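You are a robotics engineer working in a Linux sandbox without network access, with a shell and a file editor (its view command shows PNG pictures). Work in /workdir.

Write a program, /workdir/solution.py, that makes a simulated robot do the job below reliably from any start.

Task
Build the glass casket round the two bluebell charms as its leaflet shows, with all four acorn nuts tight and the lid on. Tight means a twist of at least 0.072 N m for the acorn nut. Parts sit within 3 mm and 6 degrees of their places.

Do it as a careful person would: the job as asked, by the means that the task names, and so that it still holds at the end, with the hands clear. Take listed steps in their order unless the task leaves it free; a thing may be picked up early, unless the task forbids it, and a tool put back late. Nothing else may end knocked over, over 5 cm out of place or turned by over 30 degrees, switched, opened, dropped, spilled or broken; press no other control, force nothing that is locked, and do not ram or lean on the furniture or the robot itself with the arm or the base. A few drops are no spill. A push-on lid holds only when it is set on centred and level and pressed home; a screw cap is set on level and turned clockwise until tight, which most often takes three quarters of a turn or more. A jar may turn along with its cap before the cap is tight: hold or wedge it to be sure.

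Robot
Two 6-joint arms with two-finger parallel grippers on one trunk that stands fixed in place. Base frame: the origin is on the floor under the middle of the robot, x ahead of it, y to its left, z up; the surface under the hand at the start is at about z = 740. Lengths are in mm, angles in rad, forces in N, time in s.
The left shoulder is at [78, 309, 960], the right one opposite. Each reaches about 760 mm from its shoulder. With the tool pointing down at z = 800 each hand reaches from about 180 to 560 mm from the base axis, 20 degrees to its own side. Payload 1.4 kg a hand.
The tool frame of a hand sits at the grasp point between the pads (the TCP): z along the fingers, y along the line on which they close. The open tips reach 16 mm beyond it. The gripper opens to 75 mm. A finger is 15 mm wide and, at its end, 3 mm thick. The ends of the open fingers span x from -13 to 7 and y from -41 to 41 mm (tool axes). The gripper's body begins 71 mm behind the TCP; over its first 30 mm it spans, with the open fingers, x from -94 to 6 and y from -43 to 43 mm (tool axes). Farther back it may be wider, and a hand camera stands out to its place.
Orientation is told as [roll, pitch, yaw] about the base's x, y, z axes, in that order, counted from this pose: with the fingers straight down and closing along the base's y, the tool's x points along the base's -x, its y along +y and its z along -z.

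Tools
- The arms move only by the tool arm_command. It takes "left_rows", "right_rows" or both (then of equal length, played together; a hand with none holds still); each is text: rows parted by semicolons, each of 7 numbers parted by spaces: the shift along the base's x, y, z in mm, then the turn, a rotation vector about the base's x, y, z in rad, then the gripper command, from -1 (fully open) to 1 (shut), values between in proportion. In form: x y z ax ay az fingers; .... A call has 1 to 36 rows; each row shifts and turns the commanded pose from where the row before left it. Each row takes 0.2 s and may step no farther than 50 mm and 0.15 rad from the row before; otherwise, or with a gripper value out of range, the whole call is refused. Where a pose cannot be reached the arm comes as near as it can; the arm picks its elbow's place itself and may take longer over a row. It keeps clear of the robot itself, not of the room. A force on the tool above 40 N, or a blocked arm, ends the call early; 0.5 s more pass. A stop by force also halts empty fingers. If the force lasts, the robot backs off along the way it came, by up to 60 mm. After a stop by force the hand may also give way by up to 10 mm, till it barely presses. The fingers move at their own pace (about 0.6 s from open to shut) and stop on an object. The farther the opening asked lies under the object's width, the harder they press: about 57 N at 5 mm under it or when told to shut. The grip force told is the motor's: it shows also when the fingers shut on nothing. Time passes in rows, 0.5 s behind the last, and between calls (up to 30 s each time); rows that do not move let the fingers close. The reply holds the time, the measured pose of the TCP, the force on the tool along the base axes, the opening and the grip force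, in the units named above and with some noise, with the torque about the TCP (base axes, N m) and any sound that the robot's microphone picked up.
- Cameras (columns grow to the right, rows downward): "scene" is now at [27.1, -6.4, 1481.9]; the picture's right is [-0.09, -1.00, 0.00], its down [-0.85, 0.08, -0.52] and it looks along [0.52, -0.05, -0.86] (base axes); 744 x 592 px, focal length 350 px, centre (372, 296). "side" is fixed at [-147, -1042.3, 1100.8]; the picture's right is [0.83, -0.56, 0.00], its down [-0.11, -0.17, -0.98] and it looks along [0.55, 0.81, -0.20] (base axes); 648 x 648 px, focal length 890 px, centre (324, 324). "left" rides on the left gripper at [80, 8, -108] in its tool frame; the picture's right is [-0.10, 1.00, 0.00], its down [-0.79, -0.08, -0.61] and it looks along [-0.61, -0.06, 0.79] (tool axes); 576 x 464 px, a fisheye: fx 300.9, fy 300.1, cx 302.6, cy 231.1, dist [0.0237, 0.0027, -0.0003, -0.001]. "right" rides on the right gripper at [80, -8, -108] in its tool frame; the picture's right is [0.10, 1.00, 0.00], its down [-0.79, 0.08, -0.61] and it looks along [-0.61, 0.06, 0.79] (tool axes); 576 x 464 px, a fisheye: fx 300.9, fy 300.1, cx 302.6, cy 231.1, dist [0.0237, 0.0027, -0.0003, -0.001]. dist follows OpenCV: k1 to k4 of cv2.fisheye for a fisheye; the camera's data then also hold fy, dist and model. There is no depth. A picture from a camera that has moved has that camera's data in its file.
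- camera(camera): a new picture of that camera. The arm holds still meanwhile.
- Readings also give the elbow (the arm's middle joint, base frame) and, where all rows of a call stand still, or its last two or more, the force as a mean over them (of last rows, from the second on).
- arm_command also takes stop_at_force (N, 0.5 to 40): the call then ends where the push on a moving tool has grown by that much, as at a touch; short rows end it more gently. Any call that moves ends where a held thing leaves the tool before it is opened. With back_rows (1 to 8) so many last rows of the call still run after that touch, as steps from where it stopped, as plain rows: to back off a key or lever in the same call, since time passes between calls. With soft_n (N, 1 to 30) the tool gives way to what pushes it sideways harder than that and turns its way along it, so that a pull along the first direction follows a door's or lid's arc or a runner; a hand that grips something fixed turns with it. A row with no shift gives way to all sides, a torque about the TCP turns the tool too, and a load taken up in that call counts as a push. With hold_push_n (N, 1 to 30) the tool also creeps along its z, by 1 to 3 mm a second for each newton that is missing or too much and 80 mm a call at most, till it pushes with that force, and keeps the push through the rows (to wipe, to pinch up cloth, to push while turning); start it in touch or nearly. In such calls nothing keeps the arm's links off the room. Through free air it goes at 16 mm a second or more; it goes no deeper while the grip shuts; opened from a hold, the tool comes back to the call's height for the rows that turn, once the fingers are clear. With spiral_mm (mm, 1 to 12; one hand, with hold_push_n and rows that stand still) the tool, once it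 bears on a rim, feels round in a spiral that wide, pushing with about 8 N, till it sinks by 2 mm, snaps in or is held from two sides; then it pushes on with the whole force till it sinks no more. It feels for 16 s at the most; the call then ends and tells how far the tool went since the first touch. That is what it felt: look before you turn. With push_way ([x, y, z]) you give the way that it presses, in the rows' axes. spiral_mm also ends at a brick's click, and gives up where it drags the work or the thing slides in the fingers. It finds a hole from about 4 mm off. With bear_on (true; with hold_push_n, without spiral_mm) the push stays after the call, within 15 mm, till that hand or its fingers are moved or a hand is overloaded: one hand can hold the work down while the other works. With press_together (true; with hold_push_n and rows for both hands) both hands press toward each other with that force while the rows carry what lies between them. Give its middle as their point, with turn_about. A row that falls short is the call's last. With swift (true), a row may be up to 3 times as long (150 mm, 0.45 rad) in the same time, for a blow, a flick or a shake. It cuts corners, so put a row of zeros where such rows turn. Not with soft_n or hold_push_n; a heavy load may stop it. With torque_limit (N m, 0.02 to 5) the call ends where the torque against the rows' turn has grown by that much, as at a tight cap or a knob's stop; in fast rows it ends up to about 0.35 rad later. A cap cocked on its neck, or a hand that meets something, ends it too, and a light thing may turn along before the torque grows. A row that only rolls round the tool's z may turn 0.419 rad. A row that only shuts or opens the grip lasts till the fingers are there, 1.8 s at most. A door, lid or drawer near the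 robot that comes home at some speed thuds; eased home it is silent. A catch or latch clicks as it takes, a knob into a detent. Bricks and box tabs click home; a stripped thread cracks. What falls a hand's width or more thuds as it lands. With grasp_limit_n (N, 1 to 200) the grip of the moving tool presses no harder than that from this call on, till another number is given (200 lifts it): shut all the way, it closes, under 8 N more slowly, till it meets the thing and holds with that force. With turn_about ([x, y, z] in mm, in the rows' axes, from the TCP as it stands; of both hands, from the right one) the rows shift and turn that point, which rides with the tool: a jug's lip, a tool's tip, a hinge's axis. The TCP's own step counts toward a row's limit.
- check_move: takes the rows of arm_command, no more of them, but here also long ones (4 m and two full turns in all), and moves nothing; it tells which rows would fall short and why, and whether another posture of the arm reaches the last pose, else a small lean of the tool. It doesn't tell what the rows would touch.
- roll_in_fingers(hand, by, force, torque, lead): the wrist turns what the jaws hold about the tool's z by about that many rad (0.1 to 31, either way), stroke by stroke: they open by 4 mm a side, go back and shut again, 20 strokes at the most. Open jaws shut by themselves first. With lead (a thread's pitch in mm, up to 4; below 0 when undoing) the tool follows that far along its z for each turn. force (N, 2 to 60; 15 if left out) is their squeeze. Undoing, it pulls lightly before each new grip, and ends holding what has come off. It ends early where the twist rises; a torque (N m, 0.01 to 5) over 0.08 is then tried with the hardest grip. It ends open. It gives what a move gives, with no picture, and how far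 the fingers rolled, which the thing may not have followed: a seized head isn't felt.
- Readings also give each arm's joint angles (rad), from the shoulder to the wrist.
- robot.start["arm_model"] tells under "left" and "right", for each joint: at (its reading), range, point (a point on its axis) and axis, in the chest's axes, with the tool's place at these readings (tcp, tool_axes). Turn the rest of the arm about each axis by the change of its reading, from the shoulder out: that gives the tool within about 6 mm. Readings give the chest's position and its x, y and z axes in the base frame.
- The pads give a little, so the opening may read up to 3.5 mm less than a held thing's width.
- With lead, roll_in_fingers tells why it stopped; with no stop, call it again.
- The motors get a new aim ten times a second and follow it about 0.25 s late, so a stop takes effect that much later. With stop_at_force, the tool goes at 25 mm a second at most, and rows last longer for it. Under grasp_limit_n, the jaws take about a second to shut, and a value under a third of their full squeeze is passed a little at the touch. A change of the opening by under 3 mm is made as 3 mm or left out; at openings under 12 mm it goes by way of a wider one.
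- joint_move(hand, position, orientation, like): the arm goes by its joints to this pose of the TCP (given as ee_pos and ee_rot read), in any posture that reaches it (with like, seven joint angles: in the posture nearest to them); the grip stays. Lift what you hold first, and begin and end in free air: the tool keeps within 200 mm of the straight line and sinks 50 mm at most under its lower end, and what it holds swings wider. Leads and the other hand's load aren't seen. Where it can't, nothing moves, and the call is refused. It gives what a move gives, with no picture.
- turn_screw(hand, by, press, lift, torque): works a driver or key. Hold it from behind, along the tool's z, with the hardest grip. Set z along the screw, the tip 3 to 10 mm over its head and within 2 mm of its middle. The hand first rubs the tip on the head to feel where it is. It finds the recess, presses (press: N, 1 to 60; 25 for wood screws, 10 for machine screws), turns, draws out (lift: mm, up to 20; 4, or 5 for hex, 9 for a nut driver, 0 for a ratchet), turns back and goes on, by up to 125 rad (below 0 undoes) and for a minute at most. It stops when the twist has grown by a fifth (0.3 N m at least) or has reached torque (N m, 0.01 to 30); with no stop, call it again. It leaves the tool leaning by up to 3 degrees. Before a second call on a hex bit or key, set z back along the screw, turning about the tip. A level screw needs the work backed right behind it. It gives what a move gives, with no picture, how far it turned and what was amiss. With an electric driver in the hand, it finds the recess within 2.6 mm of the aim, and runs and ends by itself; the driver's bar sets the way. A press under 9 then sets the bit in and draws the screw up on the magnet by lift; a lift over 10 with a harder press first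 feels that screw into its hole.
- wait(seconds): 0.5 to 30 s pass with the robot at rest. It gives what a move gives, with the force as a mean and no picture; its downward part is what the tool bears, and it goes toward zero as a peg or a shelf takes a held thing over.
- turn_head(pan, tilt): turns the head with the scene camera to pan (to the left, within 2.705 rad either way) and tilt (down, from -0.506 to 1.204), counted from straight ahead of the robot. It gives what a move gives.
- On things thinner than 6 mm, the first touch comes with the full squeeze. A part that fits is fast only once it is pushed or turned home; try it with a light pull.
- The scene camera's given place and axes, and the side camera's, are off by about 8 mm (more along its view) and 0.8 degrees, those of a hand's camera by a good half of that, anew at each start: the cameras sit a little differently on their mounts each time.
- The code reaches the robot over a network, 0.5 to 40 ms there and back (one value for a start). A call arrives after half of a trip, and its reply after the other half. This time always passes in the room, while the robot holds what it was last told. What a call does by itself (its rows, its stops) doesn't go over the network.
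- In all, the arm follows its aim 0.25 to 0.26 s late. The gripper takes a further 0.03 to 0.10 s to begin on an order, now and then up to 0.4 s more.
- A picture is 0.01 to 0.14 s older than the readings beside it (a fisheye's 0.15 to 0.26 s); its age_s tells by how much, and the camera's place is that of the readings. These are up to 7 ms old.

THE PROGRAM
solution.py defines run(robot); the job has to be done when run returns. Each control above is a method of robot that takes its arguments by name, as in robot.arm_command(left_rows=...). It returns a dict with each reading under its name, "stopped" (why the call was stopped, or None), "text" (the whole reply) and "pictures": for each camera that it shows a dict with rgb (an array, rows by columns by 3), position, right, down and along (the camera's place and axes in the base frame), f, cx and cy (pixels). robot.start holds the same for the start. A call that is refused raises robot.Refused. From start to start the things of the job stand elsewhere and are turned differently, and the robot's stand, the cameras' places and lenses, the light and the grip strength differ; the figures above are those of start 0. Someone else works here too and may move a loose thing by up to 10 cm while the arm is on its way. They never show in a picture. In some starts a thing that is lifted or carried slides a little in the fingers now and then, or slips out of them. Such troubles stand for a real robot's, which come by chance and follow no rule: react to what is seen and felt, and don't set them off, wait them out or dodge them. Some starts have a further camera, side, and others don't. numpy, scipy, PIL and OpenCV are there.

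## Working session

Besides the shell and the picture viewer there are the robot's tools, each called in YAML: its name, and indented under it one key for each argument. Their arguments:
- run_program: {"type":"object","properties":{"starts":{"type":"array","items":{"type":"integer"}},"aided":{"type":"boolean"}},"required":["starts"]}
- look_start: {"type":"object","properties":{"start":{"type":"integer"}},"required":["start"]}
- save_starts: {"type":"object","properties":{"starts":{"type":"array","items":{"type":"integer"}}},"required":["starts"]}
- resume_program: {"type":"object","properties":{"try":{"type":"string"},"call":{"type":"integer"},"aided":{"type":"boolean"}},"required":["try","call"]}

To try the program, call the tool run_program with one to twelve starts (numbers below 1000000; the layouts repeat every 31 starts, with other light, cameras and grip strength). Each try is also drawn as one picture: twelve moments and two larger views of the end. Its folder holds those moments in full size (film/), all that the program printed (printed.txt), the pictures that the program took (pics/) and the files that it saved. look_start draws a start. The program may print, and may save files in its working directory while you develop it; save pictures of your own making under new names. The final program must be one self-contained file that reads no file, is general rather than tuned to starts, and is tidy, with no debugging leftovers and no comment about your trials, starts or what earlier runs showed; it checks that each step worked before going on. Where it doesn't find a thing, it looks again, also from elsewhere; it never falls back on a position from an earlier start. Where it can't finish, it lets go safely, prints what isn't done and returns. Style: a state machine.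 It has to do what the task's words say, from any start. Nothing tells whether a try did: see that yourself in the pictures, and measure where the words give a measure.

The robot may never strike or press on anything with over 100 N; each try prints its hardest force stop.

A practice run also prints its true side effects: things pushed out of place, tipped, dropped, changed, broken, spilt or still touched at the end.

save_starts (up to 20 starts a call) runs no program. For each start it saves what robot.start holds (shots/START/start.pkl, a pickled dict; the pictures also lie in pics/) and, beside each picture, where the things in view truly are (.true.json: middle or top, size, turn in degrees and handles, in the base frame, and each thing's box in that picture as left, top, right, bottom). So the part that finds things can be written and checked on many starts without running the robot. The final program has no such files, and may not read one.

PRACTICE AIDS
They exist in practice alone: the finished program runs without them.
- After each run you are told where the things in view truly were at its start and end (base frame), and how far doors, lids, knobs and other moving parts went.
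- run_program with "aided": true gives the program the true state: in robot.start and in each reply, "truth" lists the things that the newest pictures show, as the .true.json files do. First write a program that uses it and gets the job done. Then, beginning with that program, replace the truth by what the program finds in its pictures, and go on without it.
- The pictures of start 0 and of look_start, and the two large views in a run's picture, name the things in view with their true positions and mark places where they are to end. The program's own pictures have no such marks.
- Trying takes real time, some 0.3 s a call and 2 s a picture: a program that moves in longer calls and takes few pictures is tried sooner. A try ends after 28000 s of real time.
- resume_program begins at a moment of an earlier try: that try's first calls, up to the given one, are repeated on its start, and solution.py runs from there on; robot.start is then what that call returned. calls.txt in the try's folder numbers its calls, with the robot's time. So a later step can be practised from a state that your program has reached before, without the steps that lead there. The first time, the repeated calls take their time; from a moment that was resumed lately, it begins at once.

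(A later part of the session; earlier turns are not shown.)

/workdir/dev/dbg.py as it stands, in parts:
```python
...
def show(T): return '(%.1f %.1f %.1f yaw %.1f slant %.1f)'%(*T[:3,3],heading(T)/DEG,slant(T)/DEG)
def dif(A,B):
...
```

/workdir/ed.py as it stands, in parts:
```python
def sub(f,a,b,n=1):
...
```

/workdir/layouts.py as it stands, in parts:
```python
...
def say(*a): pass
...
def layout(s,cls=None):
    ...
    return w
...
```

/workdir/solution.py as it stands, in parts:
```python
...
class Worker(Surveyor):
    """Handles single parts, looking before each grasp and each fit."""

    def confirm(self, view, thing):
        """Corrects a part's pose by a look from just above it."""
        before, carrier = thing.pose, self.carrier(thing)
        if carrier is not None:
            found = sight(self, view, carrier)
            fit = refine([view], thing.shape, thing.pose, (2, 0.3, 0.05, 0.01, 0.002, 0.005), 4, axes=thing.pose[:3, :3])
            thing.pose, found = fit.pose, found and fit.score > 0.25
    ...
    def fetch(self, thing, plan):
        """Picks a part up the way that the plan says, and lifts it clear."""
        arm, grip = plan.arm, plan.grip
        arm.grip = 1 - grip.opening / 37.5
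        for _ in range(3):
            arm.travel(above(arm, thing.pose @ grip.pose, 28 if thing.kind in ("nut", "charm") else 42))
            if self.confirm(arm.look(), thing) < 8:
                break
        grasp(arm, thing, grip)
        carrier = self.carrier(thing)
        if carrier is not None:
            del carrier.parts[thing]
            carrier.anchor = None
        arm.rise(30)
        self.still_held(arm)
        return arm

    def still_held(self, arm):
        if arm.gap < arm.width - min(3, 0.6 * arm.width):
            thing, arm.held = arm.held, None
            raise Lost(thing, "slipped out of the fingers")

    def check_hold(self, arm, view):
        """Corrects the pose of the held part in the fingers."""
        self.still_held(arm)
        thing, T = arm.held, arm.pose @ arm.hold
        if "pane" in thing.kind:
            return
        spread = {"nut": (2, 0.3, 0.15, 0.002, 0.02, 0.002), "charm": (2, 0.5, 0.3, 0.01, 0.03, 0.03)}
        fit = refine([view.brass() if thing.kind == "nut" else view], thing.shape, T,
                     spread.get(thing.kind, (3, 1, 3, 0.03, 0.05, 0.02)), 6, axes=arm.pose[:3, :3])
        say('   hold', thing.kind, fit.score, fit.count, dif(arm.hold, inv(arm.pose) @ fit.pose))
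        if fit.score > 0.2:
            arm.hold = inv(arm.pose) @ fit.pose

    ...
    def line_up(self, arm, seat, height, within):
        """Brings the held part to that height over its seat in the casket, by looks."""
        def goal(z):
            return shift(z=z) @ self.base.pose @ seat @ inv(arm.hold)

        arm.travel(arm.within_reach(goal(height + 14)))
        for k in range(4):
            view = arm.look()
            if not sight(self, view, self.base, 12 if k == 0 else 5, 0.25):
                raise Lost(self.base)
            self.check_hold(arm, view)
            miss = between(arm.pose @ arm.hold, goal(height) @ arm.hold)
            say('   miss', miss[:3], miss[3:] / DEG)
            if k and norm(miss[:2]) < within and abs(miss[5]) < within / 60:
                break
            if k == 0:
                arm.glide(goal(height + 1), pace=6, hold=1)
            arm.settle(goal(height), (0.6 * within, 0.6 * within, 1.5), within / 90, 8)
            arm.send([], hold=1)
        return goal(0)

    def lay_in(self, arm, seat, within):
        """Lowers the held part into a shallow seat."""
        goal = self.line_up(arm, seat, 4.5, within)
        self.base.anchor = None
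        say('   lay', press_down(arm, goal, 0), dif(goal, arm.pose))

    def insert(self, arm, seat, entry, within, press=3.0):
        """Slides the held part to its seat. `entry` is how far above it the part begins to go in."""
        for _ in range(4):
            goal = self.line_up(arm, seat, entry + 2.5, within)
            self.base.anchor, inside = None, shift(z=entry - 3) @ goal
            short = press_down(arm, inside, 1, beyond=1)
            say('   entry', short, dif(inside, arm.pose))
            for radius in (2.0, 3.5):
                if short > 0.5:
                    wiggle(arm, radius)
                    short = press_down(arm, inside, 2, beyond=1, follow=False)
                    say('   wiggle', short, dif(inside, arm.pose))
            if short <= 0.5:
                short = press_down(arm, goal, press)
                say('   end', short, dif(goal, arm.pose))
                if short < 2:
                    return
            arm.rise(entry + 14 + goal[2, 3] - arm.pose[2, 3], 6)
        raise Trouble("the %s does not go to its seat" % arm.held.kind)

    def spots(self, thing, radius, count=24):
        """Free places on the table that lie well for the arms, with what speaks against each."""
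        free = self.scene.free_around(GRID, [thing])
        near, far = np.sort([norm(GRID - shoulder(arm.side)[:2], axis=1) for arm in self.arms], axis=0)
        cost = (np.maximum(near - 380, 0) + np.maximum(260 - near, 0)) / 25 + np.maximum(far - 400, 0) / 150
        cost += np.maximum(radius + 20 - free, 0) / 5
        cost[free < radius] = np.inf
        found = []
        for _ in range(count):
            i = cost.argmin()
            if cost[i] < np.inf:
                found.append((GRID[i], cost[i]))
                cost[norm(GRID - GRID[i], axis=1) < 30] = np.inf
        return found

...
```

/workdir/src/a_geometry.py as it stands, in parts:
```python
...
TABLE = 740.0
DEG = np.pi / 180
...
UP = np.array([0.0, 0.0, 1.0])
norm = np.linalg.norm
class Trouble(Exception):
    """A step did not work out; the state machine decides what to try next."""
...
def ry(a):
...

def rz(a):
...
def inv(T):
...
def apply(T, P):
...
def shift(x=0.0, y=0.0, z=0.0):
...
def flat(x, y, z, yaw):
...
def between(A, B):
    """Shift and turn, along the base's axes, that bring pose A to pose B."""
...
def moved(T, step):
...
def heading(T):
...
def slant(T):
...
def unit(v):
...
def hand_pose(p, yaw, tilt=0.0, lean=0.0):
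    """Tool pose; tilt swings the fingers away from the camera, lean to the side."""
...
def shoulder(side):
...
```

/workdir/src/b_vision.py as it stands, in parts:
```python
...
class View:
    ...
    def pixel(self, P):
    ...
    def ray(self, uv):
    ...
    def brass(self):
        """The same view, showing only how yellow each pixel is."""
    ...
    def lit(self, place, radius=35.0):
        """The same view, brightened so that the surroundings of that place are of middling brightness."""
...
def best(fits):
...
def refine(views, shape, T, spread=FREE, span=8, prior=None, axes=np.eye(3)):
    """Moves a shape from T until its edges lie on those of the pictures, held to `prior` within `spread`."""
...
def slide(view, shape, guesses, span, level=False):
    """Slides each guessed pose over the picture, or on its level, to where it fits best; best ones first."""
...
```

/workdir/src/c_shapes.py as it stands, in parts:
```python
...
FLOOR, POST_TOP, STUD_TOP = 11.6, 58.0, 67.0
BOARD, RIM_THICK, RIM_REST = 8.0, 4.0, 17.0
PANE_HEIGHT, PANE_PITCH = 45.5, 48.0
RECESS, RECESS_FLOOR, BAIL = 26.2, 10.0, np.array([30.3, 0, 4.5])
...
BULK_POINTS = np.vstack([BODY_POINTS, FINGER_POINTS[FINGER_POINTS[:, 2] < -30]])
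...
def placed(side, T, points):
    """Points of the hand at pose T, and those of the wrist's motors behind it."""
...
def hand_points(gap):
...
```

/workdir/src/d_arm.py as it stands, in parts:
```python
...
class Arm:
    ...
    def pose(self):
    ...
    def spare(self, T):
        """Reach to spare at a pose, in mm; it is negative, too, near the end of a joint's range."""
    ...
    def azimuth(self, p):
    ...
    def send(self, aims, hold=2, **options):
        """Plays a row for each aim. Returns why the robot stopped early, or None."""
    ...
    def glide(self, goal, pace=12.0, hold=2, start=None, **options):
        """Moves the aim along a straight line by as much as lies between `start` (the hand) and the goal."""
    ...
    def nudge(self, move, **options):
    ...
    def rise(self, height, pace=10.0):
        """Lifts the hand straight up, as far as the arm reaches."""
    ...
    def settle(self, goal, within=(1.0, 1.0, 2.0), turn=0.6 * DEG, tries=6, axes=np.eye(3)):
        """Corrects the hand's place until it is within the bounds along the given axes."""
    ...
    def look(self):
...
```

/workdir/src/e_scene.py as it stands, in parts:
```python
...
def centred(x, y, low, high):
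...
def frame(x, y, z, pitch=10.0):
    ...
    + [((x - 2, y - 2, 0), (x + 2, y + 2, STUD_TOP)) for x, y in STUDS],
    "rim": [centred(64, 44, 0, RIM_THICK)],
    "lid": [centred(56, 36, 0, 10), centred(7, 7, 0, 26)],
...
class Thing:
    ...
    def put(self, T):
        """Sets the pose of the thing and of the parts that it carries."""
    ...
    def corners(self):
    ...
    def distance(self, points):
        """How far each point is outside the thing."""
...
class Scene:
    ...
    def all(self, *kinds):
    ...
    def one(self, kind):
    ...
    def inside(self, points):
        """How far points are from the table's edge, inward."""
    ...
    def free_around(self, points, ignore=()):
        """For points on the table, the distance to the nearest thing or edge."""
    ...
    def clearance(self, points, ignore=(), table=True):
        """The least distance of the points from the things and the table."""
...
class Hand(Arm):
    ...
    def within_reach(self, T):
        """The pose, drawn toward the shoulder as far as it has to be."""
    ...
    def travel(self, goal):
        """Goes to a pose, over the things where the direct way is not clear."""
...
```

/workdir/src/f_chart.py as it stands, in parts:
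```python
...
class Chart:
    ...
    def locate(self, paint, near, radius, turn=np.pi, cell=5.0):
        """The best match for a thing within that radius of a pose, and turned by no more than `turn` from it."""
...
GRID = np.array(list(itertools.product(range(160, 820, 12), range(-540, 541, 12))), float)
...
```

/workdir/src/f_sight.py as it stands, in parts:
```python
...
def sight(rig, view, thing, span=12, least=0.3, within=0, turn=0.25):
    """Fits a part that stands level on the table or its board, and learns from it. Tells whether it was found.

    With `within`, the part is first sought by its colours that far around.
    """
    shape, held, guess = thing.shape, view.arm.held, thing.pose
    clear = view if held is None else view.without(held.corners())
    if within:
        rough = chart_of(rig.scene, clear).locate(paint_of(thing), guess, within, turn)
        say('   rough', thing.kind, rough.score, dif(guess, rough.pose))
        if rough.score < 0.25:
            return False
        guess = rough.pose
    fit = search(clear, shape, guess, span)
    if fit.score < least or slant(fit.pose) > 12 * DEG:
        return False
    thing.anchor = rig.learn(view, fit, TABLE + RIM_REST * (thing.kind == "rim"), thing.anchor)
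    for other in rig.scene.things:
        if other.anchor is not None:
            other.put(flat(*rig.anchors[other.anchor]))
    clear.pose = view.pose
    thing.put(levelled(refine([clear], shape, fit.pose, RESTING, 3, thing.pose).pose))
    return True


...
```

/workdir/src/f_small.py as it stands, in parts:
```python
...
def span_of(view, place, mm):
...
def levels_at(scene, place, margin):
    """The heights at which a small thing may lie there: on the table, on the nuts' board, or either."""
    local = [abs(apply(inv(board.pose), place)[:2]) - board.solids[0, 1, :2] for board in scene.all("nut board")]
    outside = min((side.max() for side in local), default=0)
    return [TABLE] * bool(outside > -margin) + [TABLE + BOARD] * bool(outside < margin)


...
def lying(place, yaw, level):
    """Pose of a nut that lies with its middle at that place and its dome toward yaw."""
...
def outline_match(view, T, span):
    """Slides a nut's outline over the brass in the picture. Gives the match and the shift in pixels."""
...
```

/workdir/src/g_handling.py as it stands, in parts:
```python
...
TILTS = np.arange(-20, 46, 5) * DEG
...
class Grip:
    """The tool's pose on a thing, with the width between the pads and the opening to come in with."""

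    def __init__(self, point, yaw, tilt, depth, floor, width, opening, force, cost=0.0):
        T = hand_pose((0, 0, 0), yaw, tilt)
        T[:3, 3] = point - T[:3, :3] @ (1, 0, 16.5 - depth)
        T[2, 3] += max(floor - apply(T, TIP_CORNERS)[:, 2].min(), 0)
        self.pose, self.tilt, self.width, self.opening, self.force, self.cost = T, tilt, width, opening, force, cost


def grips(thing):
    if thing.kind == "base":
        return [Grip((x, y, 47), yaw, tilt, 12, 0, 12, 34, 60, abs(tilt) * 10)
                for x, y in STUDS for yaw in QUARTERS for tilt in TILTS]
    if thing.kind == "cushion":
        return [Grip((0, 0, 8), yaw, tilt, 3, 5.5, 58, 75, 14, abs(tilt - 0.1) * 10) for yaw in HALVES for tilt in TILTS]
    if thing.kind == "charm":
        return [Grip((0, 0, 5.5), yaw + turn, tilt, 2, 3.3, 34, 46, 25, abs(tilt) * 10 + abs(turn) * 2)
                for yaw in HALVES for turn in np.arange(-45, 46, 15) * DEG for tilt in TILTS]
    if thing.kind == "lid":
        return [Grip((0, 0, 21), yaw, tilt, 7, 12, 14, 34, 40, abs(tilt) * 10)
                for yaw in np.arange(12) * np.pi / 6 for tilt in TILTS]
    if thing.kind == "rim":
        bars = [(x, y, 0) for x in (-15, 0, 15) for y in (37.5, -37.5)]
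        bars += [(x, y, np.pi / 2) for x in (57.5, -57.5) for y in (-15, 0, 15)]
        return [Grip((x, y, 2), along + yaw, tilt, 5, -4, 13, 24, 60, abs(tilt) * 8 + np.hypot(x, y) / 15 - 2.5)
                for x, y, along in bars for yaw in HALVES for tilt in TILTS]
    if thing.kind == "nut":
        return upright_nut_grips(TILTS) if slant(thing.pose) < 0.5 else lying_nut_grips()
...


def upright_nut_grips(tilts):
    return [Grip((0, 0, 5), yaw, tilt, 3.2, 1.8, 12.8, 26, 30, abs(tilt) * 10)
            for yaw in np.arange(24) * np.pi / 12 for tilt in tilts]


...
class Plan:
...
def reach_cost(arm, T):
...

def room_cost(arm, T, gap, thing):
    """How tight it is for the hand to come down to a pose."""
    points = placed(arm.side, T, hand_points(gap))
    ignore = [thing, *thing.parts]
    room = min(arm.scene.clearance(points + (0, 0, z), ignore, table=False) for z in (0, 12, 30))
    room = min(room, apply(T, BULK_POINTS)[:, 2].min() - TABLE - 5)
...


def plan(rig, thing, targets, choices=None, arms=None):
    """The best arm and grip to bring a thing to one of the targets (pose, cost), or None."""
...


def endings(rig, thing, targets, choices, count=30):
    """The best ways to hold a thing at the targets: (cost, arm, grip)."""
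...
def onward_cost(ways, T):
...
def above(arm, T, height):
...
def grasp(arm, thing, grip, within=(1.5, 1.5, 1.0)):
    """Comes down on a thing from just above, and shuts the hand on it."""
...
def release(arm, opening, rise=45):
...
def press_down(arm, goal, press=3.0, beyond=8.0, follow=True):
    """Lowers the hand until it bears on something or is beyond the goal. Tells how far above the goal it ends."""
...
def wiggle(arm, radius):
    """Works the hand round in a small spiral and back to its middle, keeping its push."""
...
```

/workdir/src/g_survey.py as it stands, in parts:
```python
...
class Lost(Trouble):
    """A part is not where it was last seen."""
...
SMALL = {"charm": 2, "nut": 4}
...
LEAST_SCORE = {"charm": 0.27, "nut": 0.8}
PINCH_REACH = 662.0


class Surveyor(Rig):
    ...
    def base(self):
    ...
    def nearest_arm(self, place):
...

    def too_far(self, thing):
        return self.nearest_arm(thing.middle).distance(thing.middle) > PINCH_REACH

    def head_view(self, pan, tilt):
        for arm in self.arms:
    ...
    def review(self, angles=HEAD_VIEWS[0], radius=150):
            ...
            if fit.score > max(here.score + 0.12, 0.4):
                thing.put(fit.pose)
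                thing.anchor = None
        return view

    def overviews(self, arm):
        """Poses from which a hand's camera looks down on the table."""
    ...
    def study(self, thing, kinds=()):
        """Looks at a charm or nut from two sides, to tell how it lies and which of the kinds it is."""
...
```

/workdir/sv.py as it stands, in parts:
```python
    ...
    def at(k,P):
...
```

```bash
cd /workdir; cat > /tmp/p.py <<'E'
from ed import sub
sub('src/e_scene.py','''    "rim": [centred(64, 44, 0, RIM_THICK)],''','''    "rim": [((-64, y - 6.5, 0), (64, y + 6.5, RIM_THICK)) for y in (-37.5, 37.5)]
    + [((x - 6.5, -44, 0), (x + 6.5, 44, RIM_THICK)) for x in (-57.5, 57.5)],''')
sub('src/f_sight.py','''TABLE + RIM_REST * (thing.kind == "rim"), thing.anchor)''','''TABLE + RIM_REST * (guess[2, 3] > TABLE + 8), thing.anchor)''')
sub('src/f_small.py','''    local = [abs(''','''    if (abs(apply(inv(scene.one("base").pose), place)[:2]) < (55, 35)).all():
        return [TABLE + FLOOR + RECESS_FLOOR + 1]
    local = [abs(''')
sub('src/g_handling.py','''opening, force, cost=0.0):
        T = hand_pose((0, 0, 0), yaw, tilt)''','''opening, force, cost=0.0, lean=0.0):
        T = hand_pose((0, 0, 0), yaw, tilt, lean)''')
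sub('src/g_handling.py','''        return [Grip((x, y, 2), along + yaw, tilt, 5, -4, 13, 24, 60, abs(tilt) * 8 + np.hypot(x, y) / 15 - 2.5)
''','''        floor = -4 if thing.place[2] > TABLE + 8 else 0.6
        return [Grip((x, y, 2), along + yaw, tilt, 5, floor, 13, 24, 60, abs(tilt) * 8 + np.hypot(x, y) / 15 - 2.5)
''')
sub('src/g_handling.py','''def upright_nut_grips(tilts):''','''def rail_grips(lean=0.0):
    """Grips on the rack's rails. One that leans must be light, or it would tip the rack."""
    return [Grip((0, (k - 1.5) * PANE_PITCH, 15), yaw, tilt, 4, 10, 15.8, 30, 8 if lean else 40, abs(tilt) * 10, lean)
            for k in range(4) for yaw in HALVES for tilt in TILTS]


def rake_grips():
    """Grips near the end of one of the rim's bars, with the fingers pointing along it."""
    ends = [(-39.5 * s, y, (1 - s) * np.pi / 2) for s in (1, -1) for y in (37.5, -37.5)]
    ends += [(x, -19 * s, s * np.pi / 2) for s in (1, -1) for x in (57.5, -57.5)]
    return [Grip((x, y, 2.7), yaw, tilt, 0, -1.5, 13, 24, 60) for x, y, yaw in ends for tilt in np.arange(35, 56, 4) * DEG]


def upright_nut_grips(tilts):''')
sub('src/g_handling.py','''def room_cost(arm, T, gap, thing):''','''def room_cost(arm, T, gap, thing, ignore=()):''')
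sub('src/g_handling.py','''    ignore = [thing, *thing.parts]
''','''    ignore = [thing, *thing.parts, *ignore]
''')
sub('src/g_handling.py','''def plan(rig, thing, targets''','''def pick_cost(rig, thing, ignore=(), choices=None):
    """How hard it is to pick a thing up, at best."""
    picks = [(grip.cost + reach_cost(arm, thing.pose @ grip.pose), arm, grip) for arm in rig.arms for grip in choices or grips(thing)]
    least = np.inf
    for cost, arm, grip in sorted(picks, key=lambda pick: pick[0]):
        if cost < least:
            least = min(least, cost + room_cost(arm, thing.pose @ grip.pose, grip.opening, thing, ignore))
    return least


def plan(rig, thing, targets''')
sub('src/g_survey.py','''PINCH_REACH = 662.0
''','')
sub('src/g_survey.py','''    def too_far(self, thing):
        return self.nearest_arm(thing.middle).distance(thing.middle) > PINCH_REACH

''','')
sub('src/g_survey.py','''                thing.put(fit.pose)
                thing.anchor = None
''','''                thing.put(fit.pose)
                thing.anchor = None
                if thing.kind == "rim" and norm((thing.place - self.scene.one("rim board").place)[:2]) > 40:
                    thing.put(chart.locate(paint, shift(z=TABLE - thing.place[2]) @ thing.pose, 20, 0.1).pose)
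''')
E
PYTHONPATH=. python3 /tmp/p.py
cat > src/h_worker.py <<'E'


# ---------------------------------------------------------------- fetching and seating parts

RADIUS = {"cushion": 58, "lid": 66, "charm": 36, "nut": 22}


class Worker(Surveyor):
    """Handles single parts, looking before each grasp and each fit."""

    site = None

    def confirm(self, view, thing):
        """Corrects a part's pose by a look from just above it. Tells how far off it was."""
        before, carrier = thing.pose, self.carrier(thing)
        if carrier is not None:
            found = sight(self, view, carrier) or sight(self, view, carrier, within=110)
            spread = (2, 0.3, 0.05, 0.01, 0.002, 0.005) if "pane" in thing.kind else (1, 1, 0.3, 0.01, 0.01, 0.02)
            fit = refine([view], thing.shape, thing.pose, spread, 4, axes=thing.pose[:3, :3])
            say('   confirm', thing.kind, fit.score, dif(thing.pose, fit.pose))
            if not found:
                raise Lost(carrier)
            thing.pose, found = fit.pose, fit.score > 0.2
        elif thing.kind == "nut":
            match, move = outline_match(view.brass(), thing.pose, span_of(view, thing.middle, 6))
            sight_line = view.ray(view.pixel(thing.middle) + move) @ view.pose[:3, :3].T
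            miss = np.cross(sight_line, np.cross(view.pose[:3, 3] - thing.middle, sight_line))
            say('   confirm nut', match, miss)
            thing.pose, found = shift(*miss[:2]) @ thing.pose, match > 0.35
        elif thing.kind == "charm":
            view = view.lit(thing.place)
            start = slide(view, thing.shape, [thing.pose], span_of(view, thing.middle, 6), True)
            fit = best(refine([view], thing.shape, T, (20, 20, 0.2, 0.002, 0.002, 0.03), 3) for T in start)
            say('   confirm charm', fit.score, fit.pose is not None and dif(thing.pose, fit.pose))
            found = fit.score > 0.18
            thing.pose = fit.pose if found else thing.pose
        else:
            found = sight(self, view, thing, 25)
        if not found:
            raise Lost(thing)
        return norm(thing.place - before[:3, 3])

    def take_hold(self, thing, plan):
        arm, grip = plan.arm, plan.grip
        say('take', thing.kind, arm.name, 'tilt', round(grip.tilt / DEG), 'cost', plan.cost, show(thing.pose), '->', show(plan.target))
        arm.grip = 1 - grip.opening / 37.5
        for _ in range(3):
            arm.travel(above(arm, thing.pose @ grip.pose, {"nut": 28, "charm": 28, "rack": 60}.get(thing.kind, 42)))
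            if self.confirm(arm.look(), thing) < 8:
                break
        if arm.spare(thing.pose @ grip.pose) < 3:
            raise Trouble("the %s is out of reach" % thing.kind)
        grasp(arm, thing, grip)
        arm.plan, arm.origin = plan, thing.pose
        return arm

    def fetch(self, thing, plan):
        """Picks a part up the way that the plan says, and lifts it clear."""
        arm, carrier = self.take_hold(thing, plan), self.carrier(thing)
        if carrier is not None:
            del carrier.parts[thing]
            carrier.anchor = None
        arm.rise(30)
        self.still_held(arm)
        return arm

    def still_held(self, arm):
        if arm.gap < arm.width - min(3, 0.6 * arm.width) and not (arm.held.kind == "nut" and arm.gap > 10):
            thing, arm.held = arm.held, None
            raise Lost(thing, "slipped out of the fingers")

    def check_hold(self, arm, view, loose=1.0):
        """Corrects the pose of the held part in the fingers."""
        self.still_held(arm)
        thing, T = arm.held, arm.pose @ arm.hold
        if "pane" in thing.kind:
            return
        spread = {"nut": (2, 0.3, 0.15, 0.002, 0.02, 0.002), "charm": (2, 0.5, 0.3, 0.01, 0.03, 0.03)}
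        spread, axes = np.array(spread.get(thing.kind, (3, 1, 3, 0.03, 0.05, 0.02))) * loose, arm.pose[:3, :3]
        view = view.brass() if thing.kind == "nut" else view
        fit = refine([view], thing.shape, T, spread, 6, axes=axes)
        if thing.kind not in SMALL and (fit.score < 0.45 or loose > 1):
            pads = arm.pose @ shift(1, 0, 13)
            turns = [pads @ pose(ry(a)) @ inv(pads) @ T for a in np.arange(-24, 25, 3) * DEG]
            fit = best([fit] + [refine([view], thing.shape, start, spread, 6, axes=axes) for start in turns])
        say('   hold', thing.kind, fit.score, fit.count, dif(arm.hold, inv(arm.pose) @ fit.pose))
        if fit.score > 0.2:
            arm.hold = inv(arm.pose) @ fit.pose

    def set_down(self, arm, target):
        """Sets the held part on the table or its board."""
        thing = arm.held
        arm.travel(above(arm, target @ inv(arm.hold), 25))
        self.still_held(arm)
        if thing.kind not in SMALL:
            self.check_hold(arm, arm.look(), 1 + (thing.kind == "rim"))
            if arm.spare(target @ inv(arm.hold)) < 5 or arm.room(target @ inv(arm.hold), table=False) < -3:
                arm.hold = inv(arm.plan.grip.pose)
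            arm.settle(above(arm, target @ inv(arm.hold), 10), (1.5, 1.5, 4), 1.5 * DEG, 3)
        say('   down', press_down(arm, target @ inv(arm.hold), 0))
        release(arm, arm.plan.grip.opening)
        if thing.kind not in SMALL:
            thing.put(flat(*thing.place[:2], target[2, 3], heading(thing.pose)))
        thing.studied = False

    def shift_to(self, thing, chosen):
        if chosen is None:
            raise Trouble("no way to move the " + thing.kind)
        self.set_down(self.fetch(thing, chosen), chosen.target)

    def line_up(self, arm, seat, height, within, holder=None):
        """Brings the held part to that height over its seat in the casket, by looks."""
        holder = holder or self.base

        def goal(z):
            return shift(z=z) @ holder.pose @ seat @ inv(arm.hold)

        arm.travel(arm.within_reach(goal(height + 14)))
        for k in range(4):
            view = arm.look()
            self.check_hold(arm, view)
            if not sight(self, view, holder, 12 if k == 0 else 5, 0.25):
                raise Lost(holder)
            miss = between(arm.pose @ arm.hold, goal(height) @ arm.hold)
            say('   miss', miss[:3], miss[3:] / DEG)
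            if k and norm(miss[:2]) < within and abs(miss[5]) < within / 60:
                break
            if k == 0:
                arm.glide(goal(height + 1), pace=6, hold=1)
            arm.settle(goal(height), (0.6 * within, 0.6 * within, 1.5), within / 90, 8)
            arm.send([], hold=1)
        return goal(0)

    def lay_in(self, arm, seat, within):
        """Lowers the held part into a shallow seat."""
        goal = self.line_up(arm, seat, 4.5, within)
        self.base.anchor = None
        say('   lay', press_down(arm, goal, 0), dif(goal, arm.pose))

    def insert(self, arm, seat, entry, within, press=3.0, holder=None):
        """Slides the held part to its seat. `entry` is how far above it the part begins to go in."""
        for _ in range(3):
            goal = self.line_up(arm, seat, entry + 2.5, within, holder)
            (holder or self.base).anchor, inside = None, shift(z=entry - 3) @ goal
            short = press_down(arm, inside, 1, beyond=1)
            say('   entry', short, dif(inside, arm.pose))
            for radius in (2.0, 3.5):
                if short > 0.5:
                    wiggle(arm, radius)
                    short = press_down(arm, inside, 2, beyond=1, follow=False)
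                    say('   wiggle', short, dif(inside, arm.pose))
            if short <= 0.5:
                short = press_down(arm, goal, press)
                say('   end', short, dif(goal, arm.pose))
                if short < 2:
                    return
            arm.rise(entry + 14 + goal[2, 3] - arm.pose[2, 3], 6)
        raise Trouble("the %s does not go to its seat" % arm.held.kind)

    def leave_in_casket(self, arm, seat, opening):
        """Lets go of the held part, and looks how far it is from its seat: shift and turn along the casket's axes."""
        thing = arm.held
        release(arm, opening, 50)
        self.base.parts[thing] = seat
        arm.send([], hold=1)
        view = arm.look()
        if not sight(self, view, self.base, 12, 0.25):
            raise Lost(self.base)
        spread = (1, 1, 3, 0.02, 0.02, 0.005) if "pane" in thing.kind else (3, 3, 1, 0.03, 0.03, 0.08)
        starts = [thing.pose] + (slide(view, thing.shape, [thing.pose], 12, True) if thing.kind in ("charm", "cushion") else [])
        fit = best(refine([view.lit(thing.place)], thing.shape, T, spread, 6) for T in starts)
        miss = between(seat, inv(self.base.pose) @ fit.pose)
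        say('   left', thing.kind, fit.score, miss[:3], miss[3:] / DEG)
        if fit.score < 0.18:
            del self.base.parts[thing]
            raise Lost(thing)
        thing.pose = fit.pose
        return miss

    def put_back(self, arm):
        """Returns the held part to where it can lie."""
        thing = arm.held
        if "pane" in thing.kind:
            rack = self.scene.one("rack")
            self.insert(arm, thing.groove, 12, 0.9, 1, rack)
            release(arm, 14)
            rack.parts[thing] = thing.groove
        elif thing.kind == "rack":
            release(arm, arm.plan.grip.opening, 60)
        elif arm.origin[2, 3] < TABLE + 19 and self.base.distance(arm.origin[None, :3, 3])[0] > 5 or thing is self.base:
            self.set_down(arm, arm.origin)
        else:
            T = arm.origin @ inv(arm.hold)
            poses = [T for T, _ in self.resting_poses(thing) if reach_cost(arm, T @ inv(arm.hold)) < 5 and arm.room(T @ inv(arm.hold), table=False) > 5]
            if not poses:
                raise Trouble("no place to put the %s down" % thing.kind)
            self.set_down(arm, poses[0])

    def spots(self, thing, count=24):
        """Free places on the table that lie well for the arms, with what speaks against each."""
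        radius, free = RADIUS.get(thing.kind, 78), self.scene.free_around(GRID, [thing])
        casket = self.site or self.base
        free = np.minimum(free, casket.distance(np.c_[GRID, np.full(len(GRID), TABLE + 4)]) - 25)
        near, far = np.sort([norm(GRID - shoulder(arm.side)[:2], axis=1) for arm in self.arms], axis=0)
        cost = (np.maximum(near - 380, 0) + np.maximum(260 - near, 0)) / 25 + np.maximum(far - 400, 0) / 150
        cost += np.maximum(radius + 20 - free, 0) / 5
        cost[free < radius] = np.inf
        found = []
        for _ in range(count):
            i = cost.argmin()
            if cost[i] < np.inf:
                found.append((GRID[i], cost[i]))
                cost[norm(GRID - GRID[i], axis=1) < 30] = np.inf
        return found

    def resting_poses(self, thing, ways=None):
        """Poses on the table, with their costs; with `ways`, those from which one of these leads on."""
        lies = thing.kind == "nut" and slant(thing.pose) > 0.5
        poses = [(lying(spot, yaw, TABLE) if lies else flat(*spot, TABLE, yaw), cost)
                 for spot, cost in self.spots(thing) for yaw in np.arange(12) * np.pi / 6]
        poses = [(T, cost + (0 if ways is None else onward_cost(ways, T))) for T, cost in poses]
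        return sorted((entry for entry in poses if entry[1] < np.inf), key=lambda entry: entry[1])

    def put_aside(self, thing):
        if thing.kind in SMALL and not thing.studied:
            self.study(thing)
        self.shift_to(thing, plan(self, thing, self.resting_poses(thing)))

    def plan_for(self, thing, seats, choices=None):
        """A plan that takes a part to one of its seats in the casket, if need be after laying it down elsewhere."""
        targets = [(self.base.pose @ seat, 0) for seat in seats]
        for k in range(4):
            if thing.kind in SMALL and not thing.studied and self.carrier(thing) is None:
                self.study(thing)
            chosen = plan(self, thing, targets, choices)
            if chosen is not None and (chosen.cost < 20 + 10 * k or self.carrier(thing) is not None):
                return chosen
            staging = plan(self, thing, self.resting_poses(thing, endings(self, thing, targets, choices or grips(thing))))
            if staging is not None:
                self.shift_to(thing, staging)
            elif chosen is not None:
                return chosen
            else:
                self.free(thing)
        raise Trouble("no way to bring the %s to its seat" % thing.kind)
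E
cat > src/i_reach.py <<'E'


# ---------------------------------------------------------------- things beyond reach

def hook_pose(place, direction, bar, aside, pitch, margin):
    """Pose of the rim round a place, with one bar on the table `margin` beyond it and the rest pitched up."""
    inner, half = (31, 51) if bar % 2 else (51, 31)
    edge = flat(*place[:2], TABLE + 0.5, direction) @ shift(margin + 13, aside * (half - margin))
    return edge @ pose(ry(pitch)) @ shift(-inner - 13) @ pose(rz(-bar * np.pi / 2))


class Gatherer(Worker):
    """Brings into reach what lies too far: small things with the rim as a rake, panes by sliding their rack."""

    def free(self, thing):
        """Makes a thing that cannot be picked up as it lies easier to get at."""
        loose = [other for other in self.scene.all("cushion", "lid", *SMALL) if other is not thing and self.carrier(other) is None]
        for other in sorted(loose, key=lambda other: norm(other.place - thing.place))[:3]:
            if pick_cost(self, other) < np.inf and pick_cost(self, thing, [other]) < pick_cost(self, thing) - 5:
                return self.put_aside(other)
        if thing.kind not in SMALL or self.carrier(self.scene.one("rim")) is not None:
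            raise Trouble("the %s cannot be reached" % thing.kind)
        self.rake(thing)

    def free_run(self, arm, thing, direction):
        """The places through which a small thing can be drawn in that direction."""
        radius = 18 if thing.kind == "charm" else 10
        ignore = self.scene.all(*SMALL) + self.scene.all("nut board") * bool(thing.corners()[:, 2].max() > TABLE + 17)
        run = thing.middle + np.outer(np.arange(0, 161, 8), rz(direction)[:, 0])
        room = self.scene.free_around(run, ignore)
        stop = (room < min(radius + 4, room[0] - 1)) | (np.array([arm.distance(p) for p in run]) < 570)
        return run[:np.r_[stop, True].argmax()]

    def rake_path(self, arm, grip, thing, start, run):
        """The rim's poses while it draws a thing along the run, as far as rim and hand stay clear."""
        skin, small, path, lift = Thing("rim", None).skin(), self.scene.all("rim", *SMALL), [], 0
        highest = 10 if thing.corners()[:, 2].max() > TABLE + 17 else 1.5
        for place in run:
            T = shift(*(place - run[0])) @ start
            while self.scene.clearance(apply(shift(z=lift) @ T, skin), small, table=False) < 1 and lift <= highest:
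                lift += 1
            T = shift(z=lift) @ T
            hand = placed(arm.side, T @ grip.pose, hand_points(13))
            if lift > highest or self.scene.clearance(hand, small, table=False) < 1.5 or arm.spare(T @ grip.pose) < 8:
                break
            path.append(T)
        return path

    def plan_rake(self, thing):
        """The best way to drop the rim over a thing and draw it nearer: a plan, and the rim's path."""
        rim, arm, radius = self.scene.one("rim"), self.nearest_arm(thing.middle), 17 if thing.kind == "charm" else 9
        outward, skin, starts = arm.azimuth(thing.middle), rim.skin(), []
        for grip in rake_grips():
            T = rim.pose @ grip.pose
            cost = reach_cost(arm, T) + room_cost(arm, T, grip.opening, rim, self.scene.all("rim board"))
            bars = [bar for bar in range(4) if rz(bar * np.pi / 2)[:, 0] @ grip.pose[:3, 3] < 0 and cost < np.inf]
            for bar, turn, aside, pitch, margin in itertools.product(
                    bars, np.arange(-48, 49, 8) * DEG, (-1, 0, 1), np.arange(0, 19, 3) * DEG, (3.5, 6, 10)):
                start = hook_pose(thing.middle, outward + turn, bar, aside, pitch, radius + margin)
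                total = cost + reach_cost(arm, start @ grip.pose) * 1.5 + 25 / margin + 10 * pitch
                if total < np.inf and apply(start @ grip.pose, BULK_POINTS)[:, 2].min() > TABLE + 7:
                    starts.append((total, grip, start, outward + turn, margin))
        runs = {k: self.free_run(arm, thing, outward + np.pi + k * 8 * DEG) for k in range(-7, 8)}
        chosen, route, least = None, None, np.inf
        for cost, grip, start, direction, margin in sorted(starts, key=lambda entry: entry[0]):
            if cost >= least:
                break
            landing = apply(start, skin)
            room = min(self.scene.clearance(landing, [rim, thing], table=False),
                       self.scene.clearance(landing, self.scene.all("rim", "nut board", "rim board", *SMALL), table=False) - 4)
            if room < 1:
                continue
            cost += max(4 - room, 0) + 4 * (thing.distance(landing).min() < 1)
            for k, run in runs.items():
                askew = abs(outward + k * 8 * DEG - direction)
                if askew > 25 * DEG or len(run) < 4 or cost + 8 * askew + max(arm.distance(run[-1]) - 610, 0) / 3 >= least:
                    continue
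                path = self.rake_path(arm, grip, thing, start, run)
                end = run[max(len(path) - 2, 0)]
                total = cost + 8 * askew + max(arm.distance(end) - 610, 0) / 3
                if len(path) > 3 and total < least:
                    chosen, route, least = Plan(arm, grip, start, total), (path, end), total
        return chosen, route

    def rake(self, thing):
        rim = self.scene.one("rim")
        chosen, route = self.plan_rake(thing)
        if chosen is None:
            raise Trouble("the %s cannot be raked" % thing.kind)
        path, end = route
        arm = self.fetch(rim, chosen)
        arm.travel(above(arm, path[0] @ inv(arm.hold), 30))
        self.check_hold(arm, arm.look(), 2)
        goals = [T @ inv(arm.hold) for T in path]
        if arm.spare(goals[0]) < 4:
            goals = [T @ chosen.grip.pose for T in path]
        arm.settle(shift(z=15) @ goals[0], (1.5, 1.5, 3), 1.0 * DEG, 5)
        say('   rake over', dif(goals[0], arm.pose), arm.spare(goals[0]))
        press_down(arm, goals[0], 0, beyond=1.5)
        say('   rake down', dif(goals[0], arm.pose)); arm.send([], hold=1); arm.look()
        for goal in goals[1:]:
            if arm.glide(shift(z=-1.5) @ goal, hold=0):
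                break
        say('   rake end', dif(goals[-1], arm.pose)); arm.send([], hold=1); arm.look()
        arm.nudge(4 * unit(path[0][:3, 3] - path[-1][:3, 3]), hold=0)
        arm.rise(35)
        thing.put(shift(*(end - thing.middle)) @ thing.pose)
        for other in self.scene.all(*SMALL):
            other.studied &= norm(other.place - thing.place) > 150
        self.set_down(arm, arm.origin)
        self.study(thing)

    def rack_cost(self, rack, T):
        """What speaks against sliding the rack to a pose."""
        step, footprint = between(rack.pose, T), np.array(frame(65, 95, 0, 16))
        way = [moved(rack.pose, step * u) for u in np.linspace(0, 1, 7)[1:]]
        points = np.vstack([apply(A, footprint) for A in way]) + 4 * UP
        now = self.scene.clearance(apply(rack.pose, footprint) + 4 * UP, [rack, *rack.parts], table=False)
        room = self.scene.clearance(points, [rack, *rack.parts], table=False)
        if room < min(4, now - 1) or self.scene.inside([T[:3, 3]])[0] < 55:
            return np.inf
        return max(15 - room, 0) / 3 + max(-self.scene.inside(apply(T, footprint)).min(), 0) / 8

    def plan_rack(self):
        """A plan that slides the rack to where the panes that are left can be picked up."""
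        rack, targets, least = self.scene.one("rack"), [], np.inf
        pane = max(rack.parts, key=lambda pane: self.nearest_arm(pane.place).distance(pane.place))
        steps = itertools.product(range(-180, 21, 10), range(-150, 151, 15), [0], [0], [0], np.arange(-48, 49, 12) * DEG)
        for cost, step in sorted(((norm(step[:2]) / 12 + 8 * abs(step[5]), step) for step in steps)):
            T = moved(rack.pose, np.array(step))
            there = T @ rack.parts[pane]
            arm = self.nearest_arm(there[:3, 3])
            if cost < least + 3 and arm.distance(there[:3, 3]) < 625:
                cost += min(grip.cost + 2 * reach_cost(arm, there @ grip.pose) for grip in grips(pane))
                cost += self.rack_cost(rack, T) if cost < least + 3 else np.inf
                if cost < np.inf:
                    targets.append((T, cost))
                    least = min(least, cost)
        chosen = plan(self, rack, targets, rail_grips())
        if chosen is None:
            inward = self.nearest_arm(rack.place).azimuth(rack.place) + np.pi
            targets = [shift(*45 * rz(inward + a)[:, 0]) @ rack.pose for a in (0, 0.3, -0.3, 0.6, -0.6)]
            chosen = plan(self, rack, [(T, self.rack_cost(rack, T) + k) for k, T in enumerate(targets)],
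                          [grip for lean in (8, -8) for grip in rail_grips(lean * DEG)])
        return chosen

    def plan_rack_home(self):
        rack = self.scene.one("rack")
        step = between(self.rack_home, rack.pose)
        targets = [moved(self.rack_home, step * (*[min(left / norm(step[:3]), 1)] * 3, 0, 0, 0)) for left in (0, 12, 24, 34)]
        return plan(self, rack, [(T, 2 * k + min(self.rack_cost(rack, T), 50)) for k, T in enumerate(targets)], rail_grips())

    def slide_rack(self, chosen):
        rack = self.scene.one("rack")
        if chosen is None:
            raise Trouble("no way to slide the rack")
        arm = self.take_hold(rack, chosen)
        start, goal = arm.pose, chosen.target @ inv(arm.hold)
        step = between(start, goal)
        count = int(max(norm(step[:3]) / 15, abs(step[5]) / 0.1)) + 1
        for u in np.r_[np.arange(1, count + 1) / count, 1]:
            if arm.glide(moved(start, step * u), pace=5, hold=0) or norm(arm.aim[:3, 3] - arm.reading[:3, 3]) > 18:
                break
        say('   slid', dif(goal, arm.pose), arm.force)
        release(arm, chosen.grip.opening, 65)
        rack.put(flat(*rack.place[:2], TABLE, heading(rack.pose)))
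        arm.send([], hold=1)
        if not sight(self, arm.look(), rack, 25):
            raise Lost(rack)
E
cat > t3.py <<'E'
from layouts import *
for s in map(int,sys.argv[1:]):
    w=layout(s,Gatherer);sc=w.scene;w.base.put(flat(360,40,740,np.pi/2))
    for t in sc.all('cushion','lid'): sc.things.remove(t)
    for t in sc.all('nut','charm'):
        if w.right.distance(t.middle)<630 or w.left.distance(t.middle)<630: continue
        c=pick_cost(w,t);t0=time.time();msg='%d %s %d pick %.0f'%(s,t.kind,w.right.distance(t.middle),c)
        if c>25:
            p,r=w.plan_rake(t)
            if p:
                g=p.grip;T=p.target@g.pose
                msg+=' RAKE cost %.0f grip(%d %d) tilt %d spare %d/%d pitch %d -> %d n%d'%(p.cost,*g.pose[:2,3],g.tilt/DEG,p.arm.spare(sc.one('rim').pose@g.pose),p.arm.spare(T),slant(p.target)/DEG,w.right.distance(r[1]),len(r[0]))
                t.put(shift(*(r[1]-t.middle))@t.pose);msg+=' pick %.0f'%pick_cost(w,t)
            else: msg+=' NO RAKE'
        print(msg,'%.0fs'%(time.time()-t0))
E
(python3 t3.py 1 2 3 4 6 7 8 10 11 > /tmp/a.txt &  python3 t3.py 12 15 16 17 19 20 22 25 26 27 28 29 30 > /tmp/b.txt; wait); cat /tmp/a.txt /tmp/b.txt
```

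```text
1 charm 724 pick inf NO RAKE 5s
2 charm 659 pick 23 0s
3 charm 665 pick 13 0s
4 nut 733 pick inf RAKE cost 49 grip(51 -37) tilt 51 spare 10/10 pitch 8 -> 670 n10 pick inf 3s
6 nut 697 pick inf RAKE cost 10 grip(51 -37) tilt 51 spare 45/52 pitch 8 -> 628 n11 pick inf 17s
7 charm 647 pick inf RAKE cost 15 grip(51 -37) tilt 51 spare 52/50 pitch 14 -> 635 n4 pick 18 10s
8 nut 649 pick inf RAKE cost 4 grip(-57 -30) tilt 47 spare 136/52 pitch 6 -> 611 n7 pick inf 5s
10 charm 703 pick inf RAKE cost 7 grip(52 -37) tilt 55 spare 36/36 pitch 8 -> 608 n14 pick 9 7s
10 nut 700 pick inf RAKE cost 5 grip(51 -37) tilt 51 spare 39/42 pitch 8 -> 612 n13 pick inf 11s
11 nut 635 pick inf RAKE cost 4 grip(50 -37) tilt 43 spare 58/45 pitch 6 -> 599 n9 pick inf 6s
11 nut 648 pick inf RAKE cost 4 grip(50 -37) tilt 43 spare 58/46 pitch 8 -> 601 n9 pick inf 6s
12 charm 695 pick inf RAKE cost 10 grip(57 -31) tilt 55 spare 147/36 pitch 6 -> 627 n11 pick 8 7s
15 nut 691 pick inf RAKE cost 5 grip(51 -37) tilt 51 spare 77/51 pitch 8 -> 611 n12 pick inf 5s
16 nut 691 pick inf RAKE cost 4 grip(52 -37) tilt 55 spare 54/53 pitch 8 -> 596 n14 pick inf 6s
17 charm 654 pick inf RAKE cost 8 grip(57 -31) tilt 55 spare 223/52 pitch 14 -> 608 n8 pick 12 10s
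19 charm 677 pick inf RAKE cost 8 grip(50 -37) tilt 47 spare 95/46 pitch 6 -> 590 n13 pick 6 6s
20 nut 703 pick inf RAKE cost 20 grip(-57 -31) tilt 55 spare 46/27 pitch 6 -> 639 n10 pick inf 11s
22 charm 632 pick 9 0s
25 charm 709 pick inf RAKE cost 10 grip(51 -37) tilt 51 spare 70/36 pitch 6 -> 623 n15 pick 16 10s
26 charm 718 pick inf RAKE cost 13 grip(52 -37) tilt 55 spare 62/36 pitch 8 -> 611 n16 pick 7 14s
26 nut 712 pick inf RAKE cost 9 grip(51 -37) tilt 51 spare 62/35 pitch 8 -> 616 n14 pick inf 7s
27 charm 675 pick 18 0s
28 nut 647 pick inf RAKE cost 4 grip(-57 -27) tilt 35 spare 67/31 pitch 0 -> 584 n10 pick inf 1s
29 charm 716 pick inf RAKE cost 3 grip(50 -37) tilt 47 spare 74/38 pitch 0 -> 580 n19 pick 7 2s
30 charm 672 pick inf RAKE cost 2 grip(50 -37) tilt 43 spare 186/69 pitch 0 -> 578 n15 pick 9 3s
```

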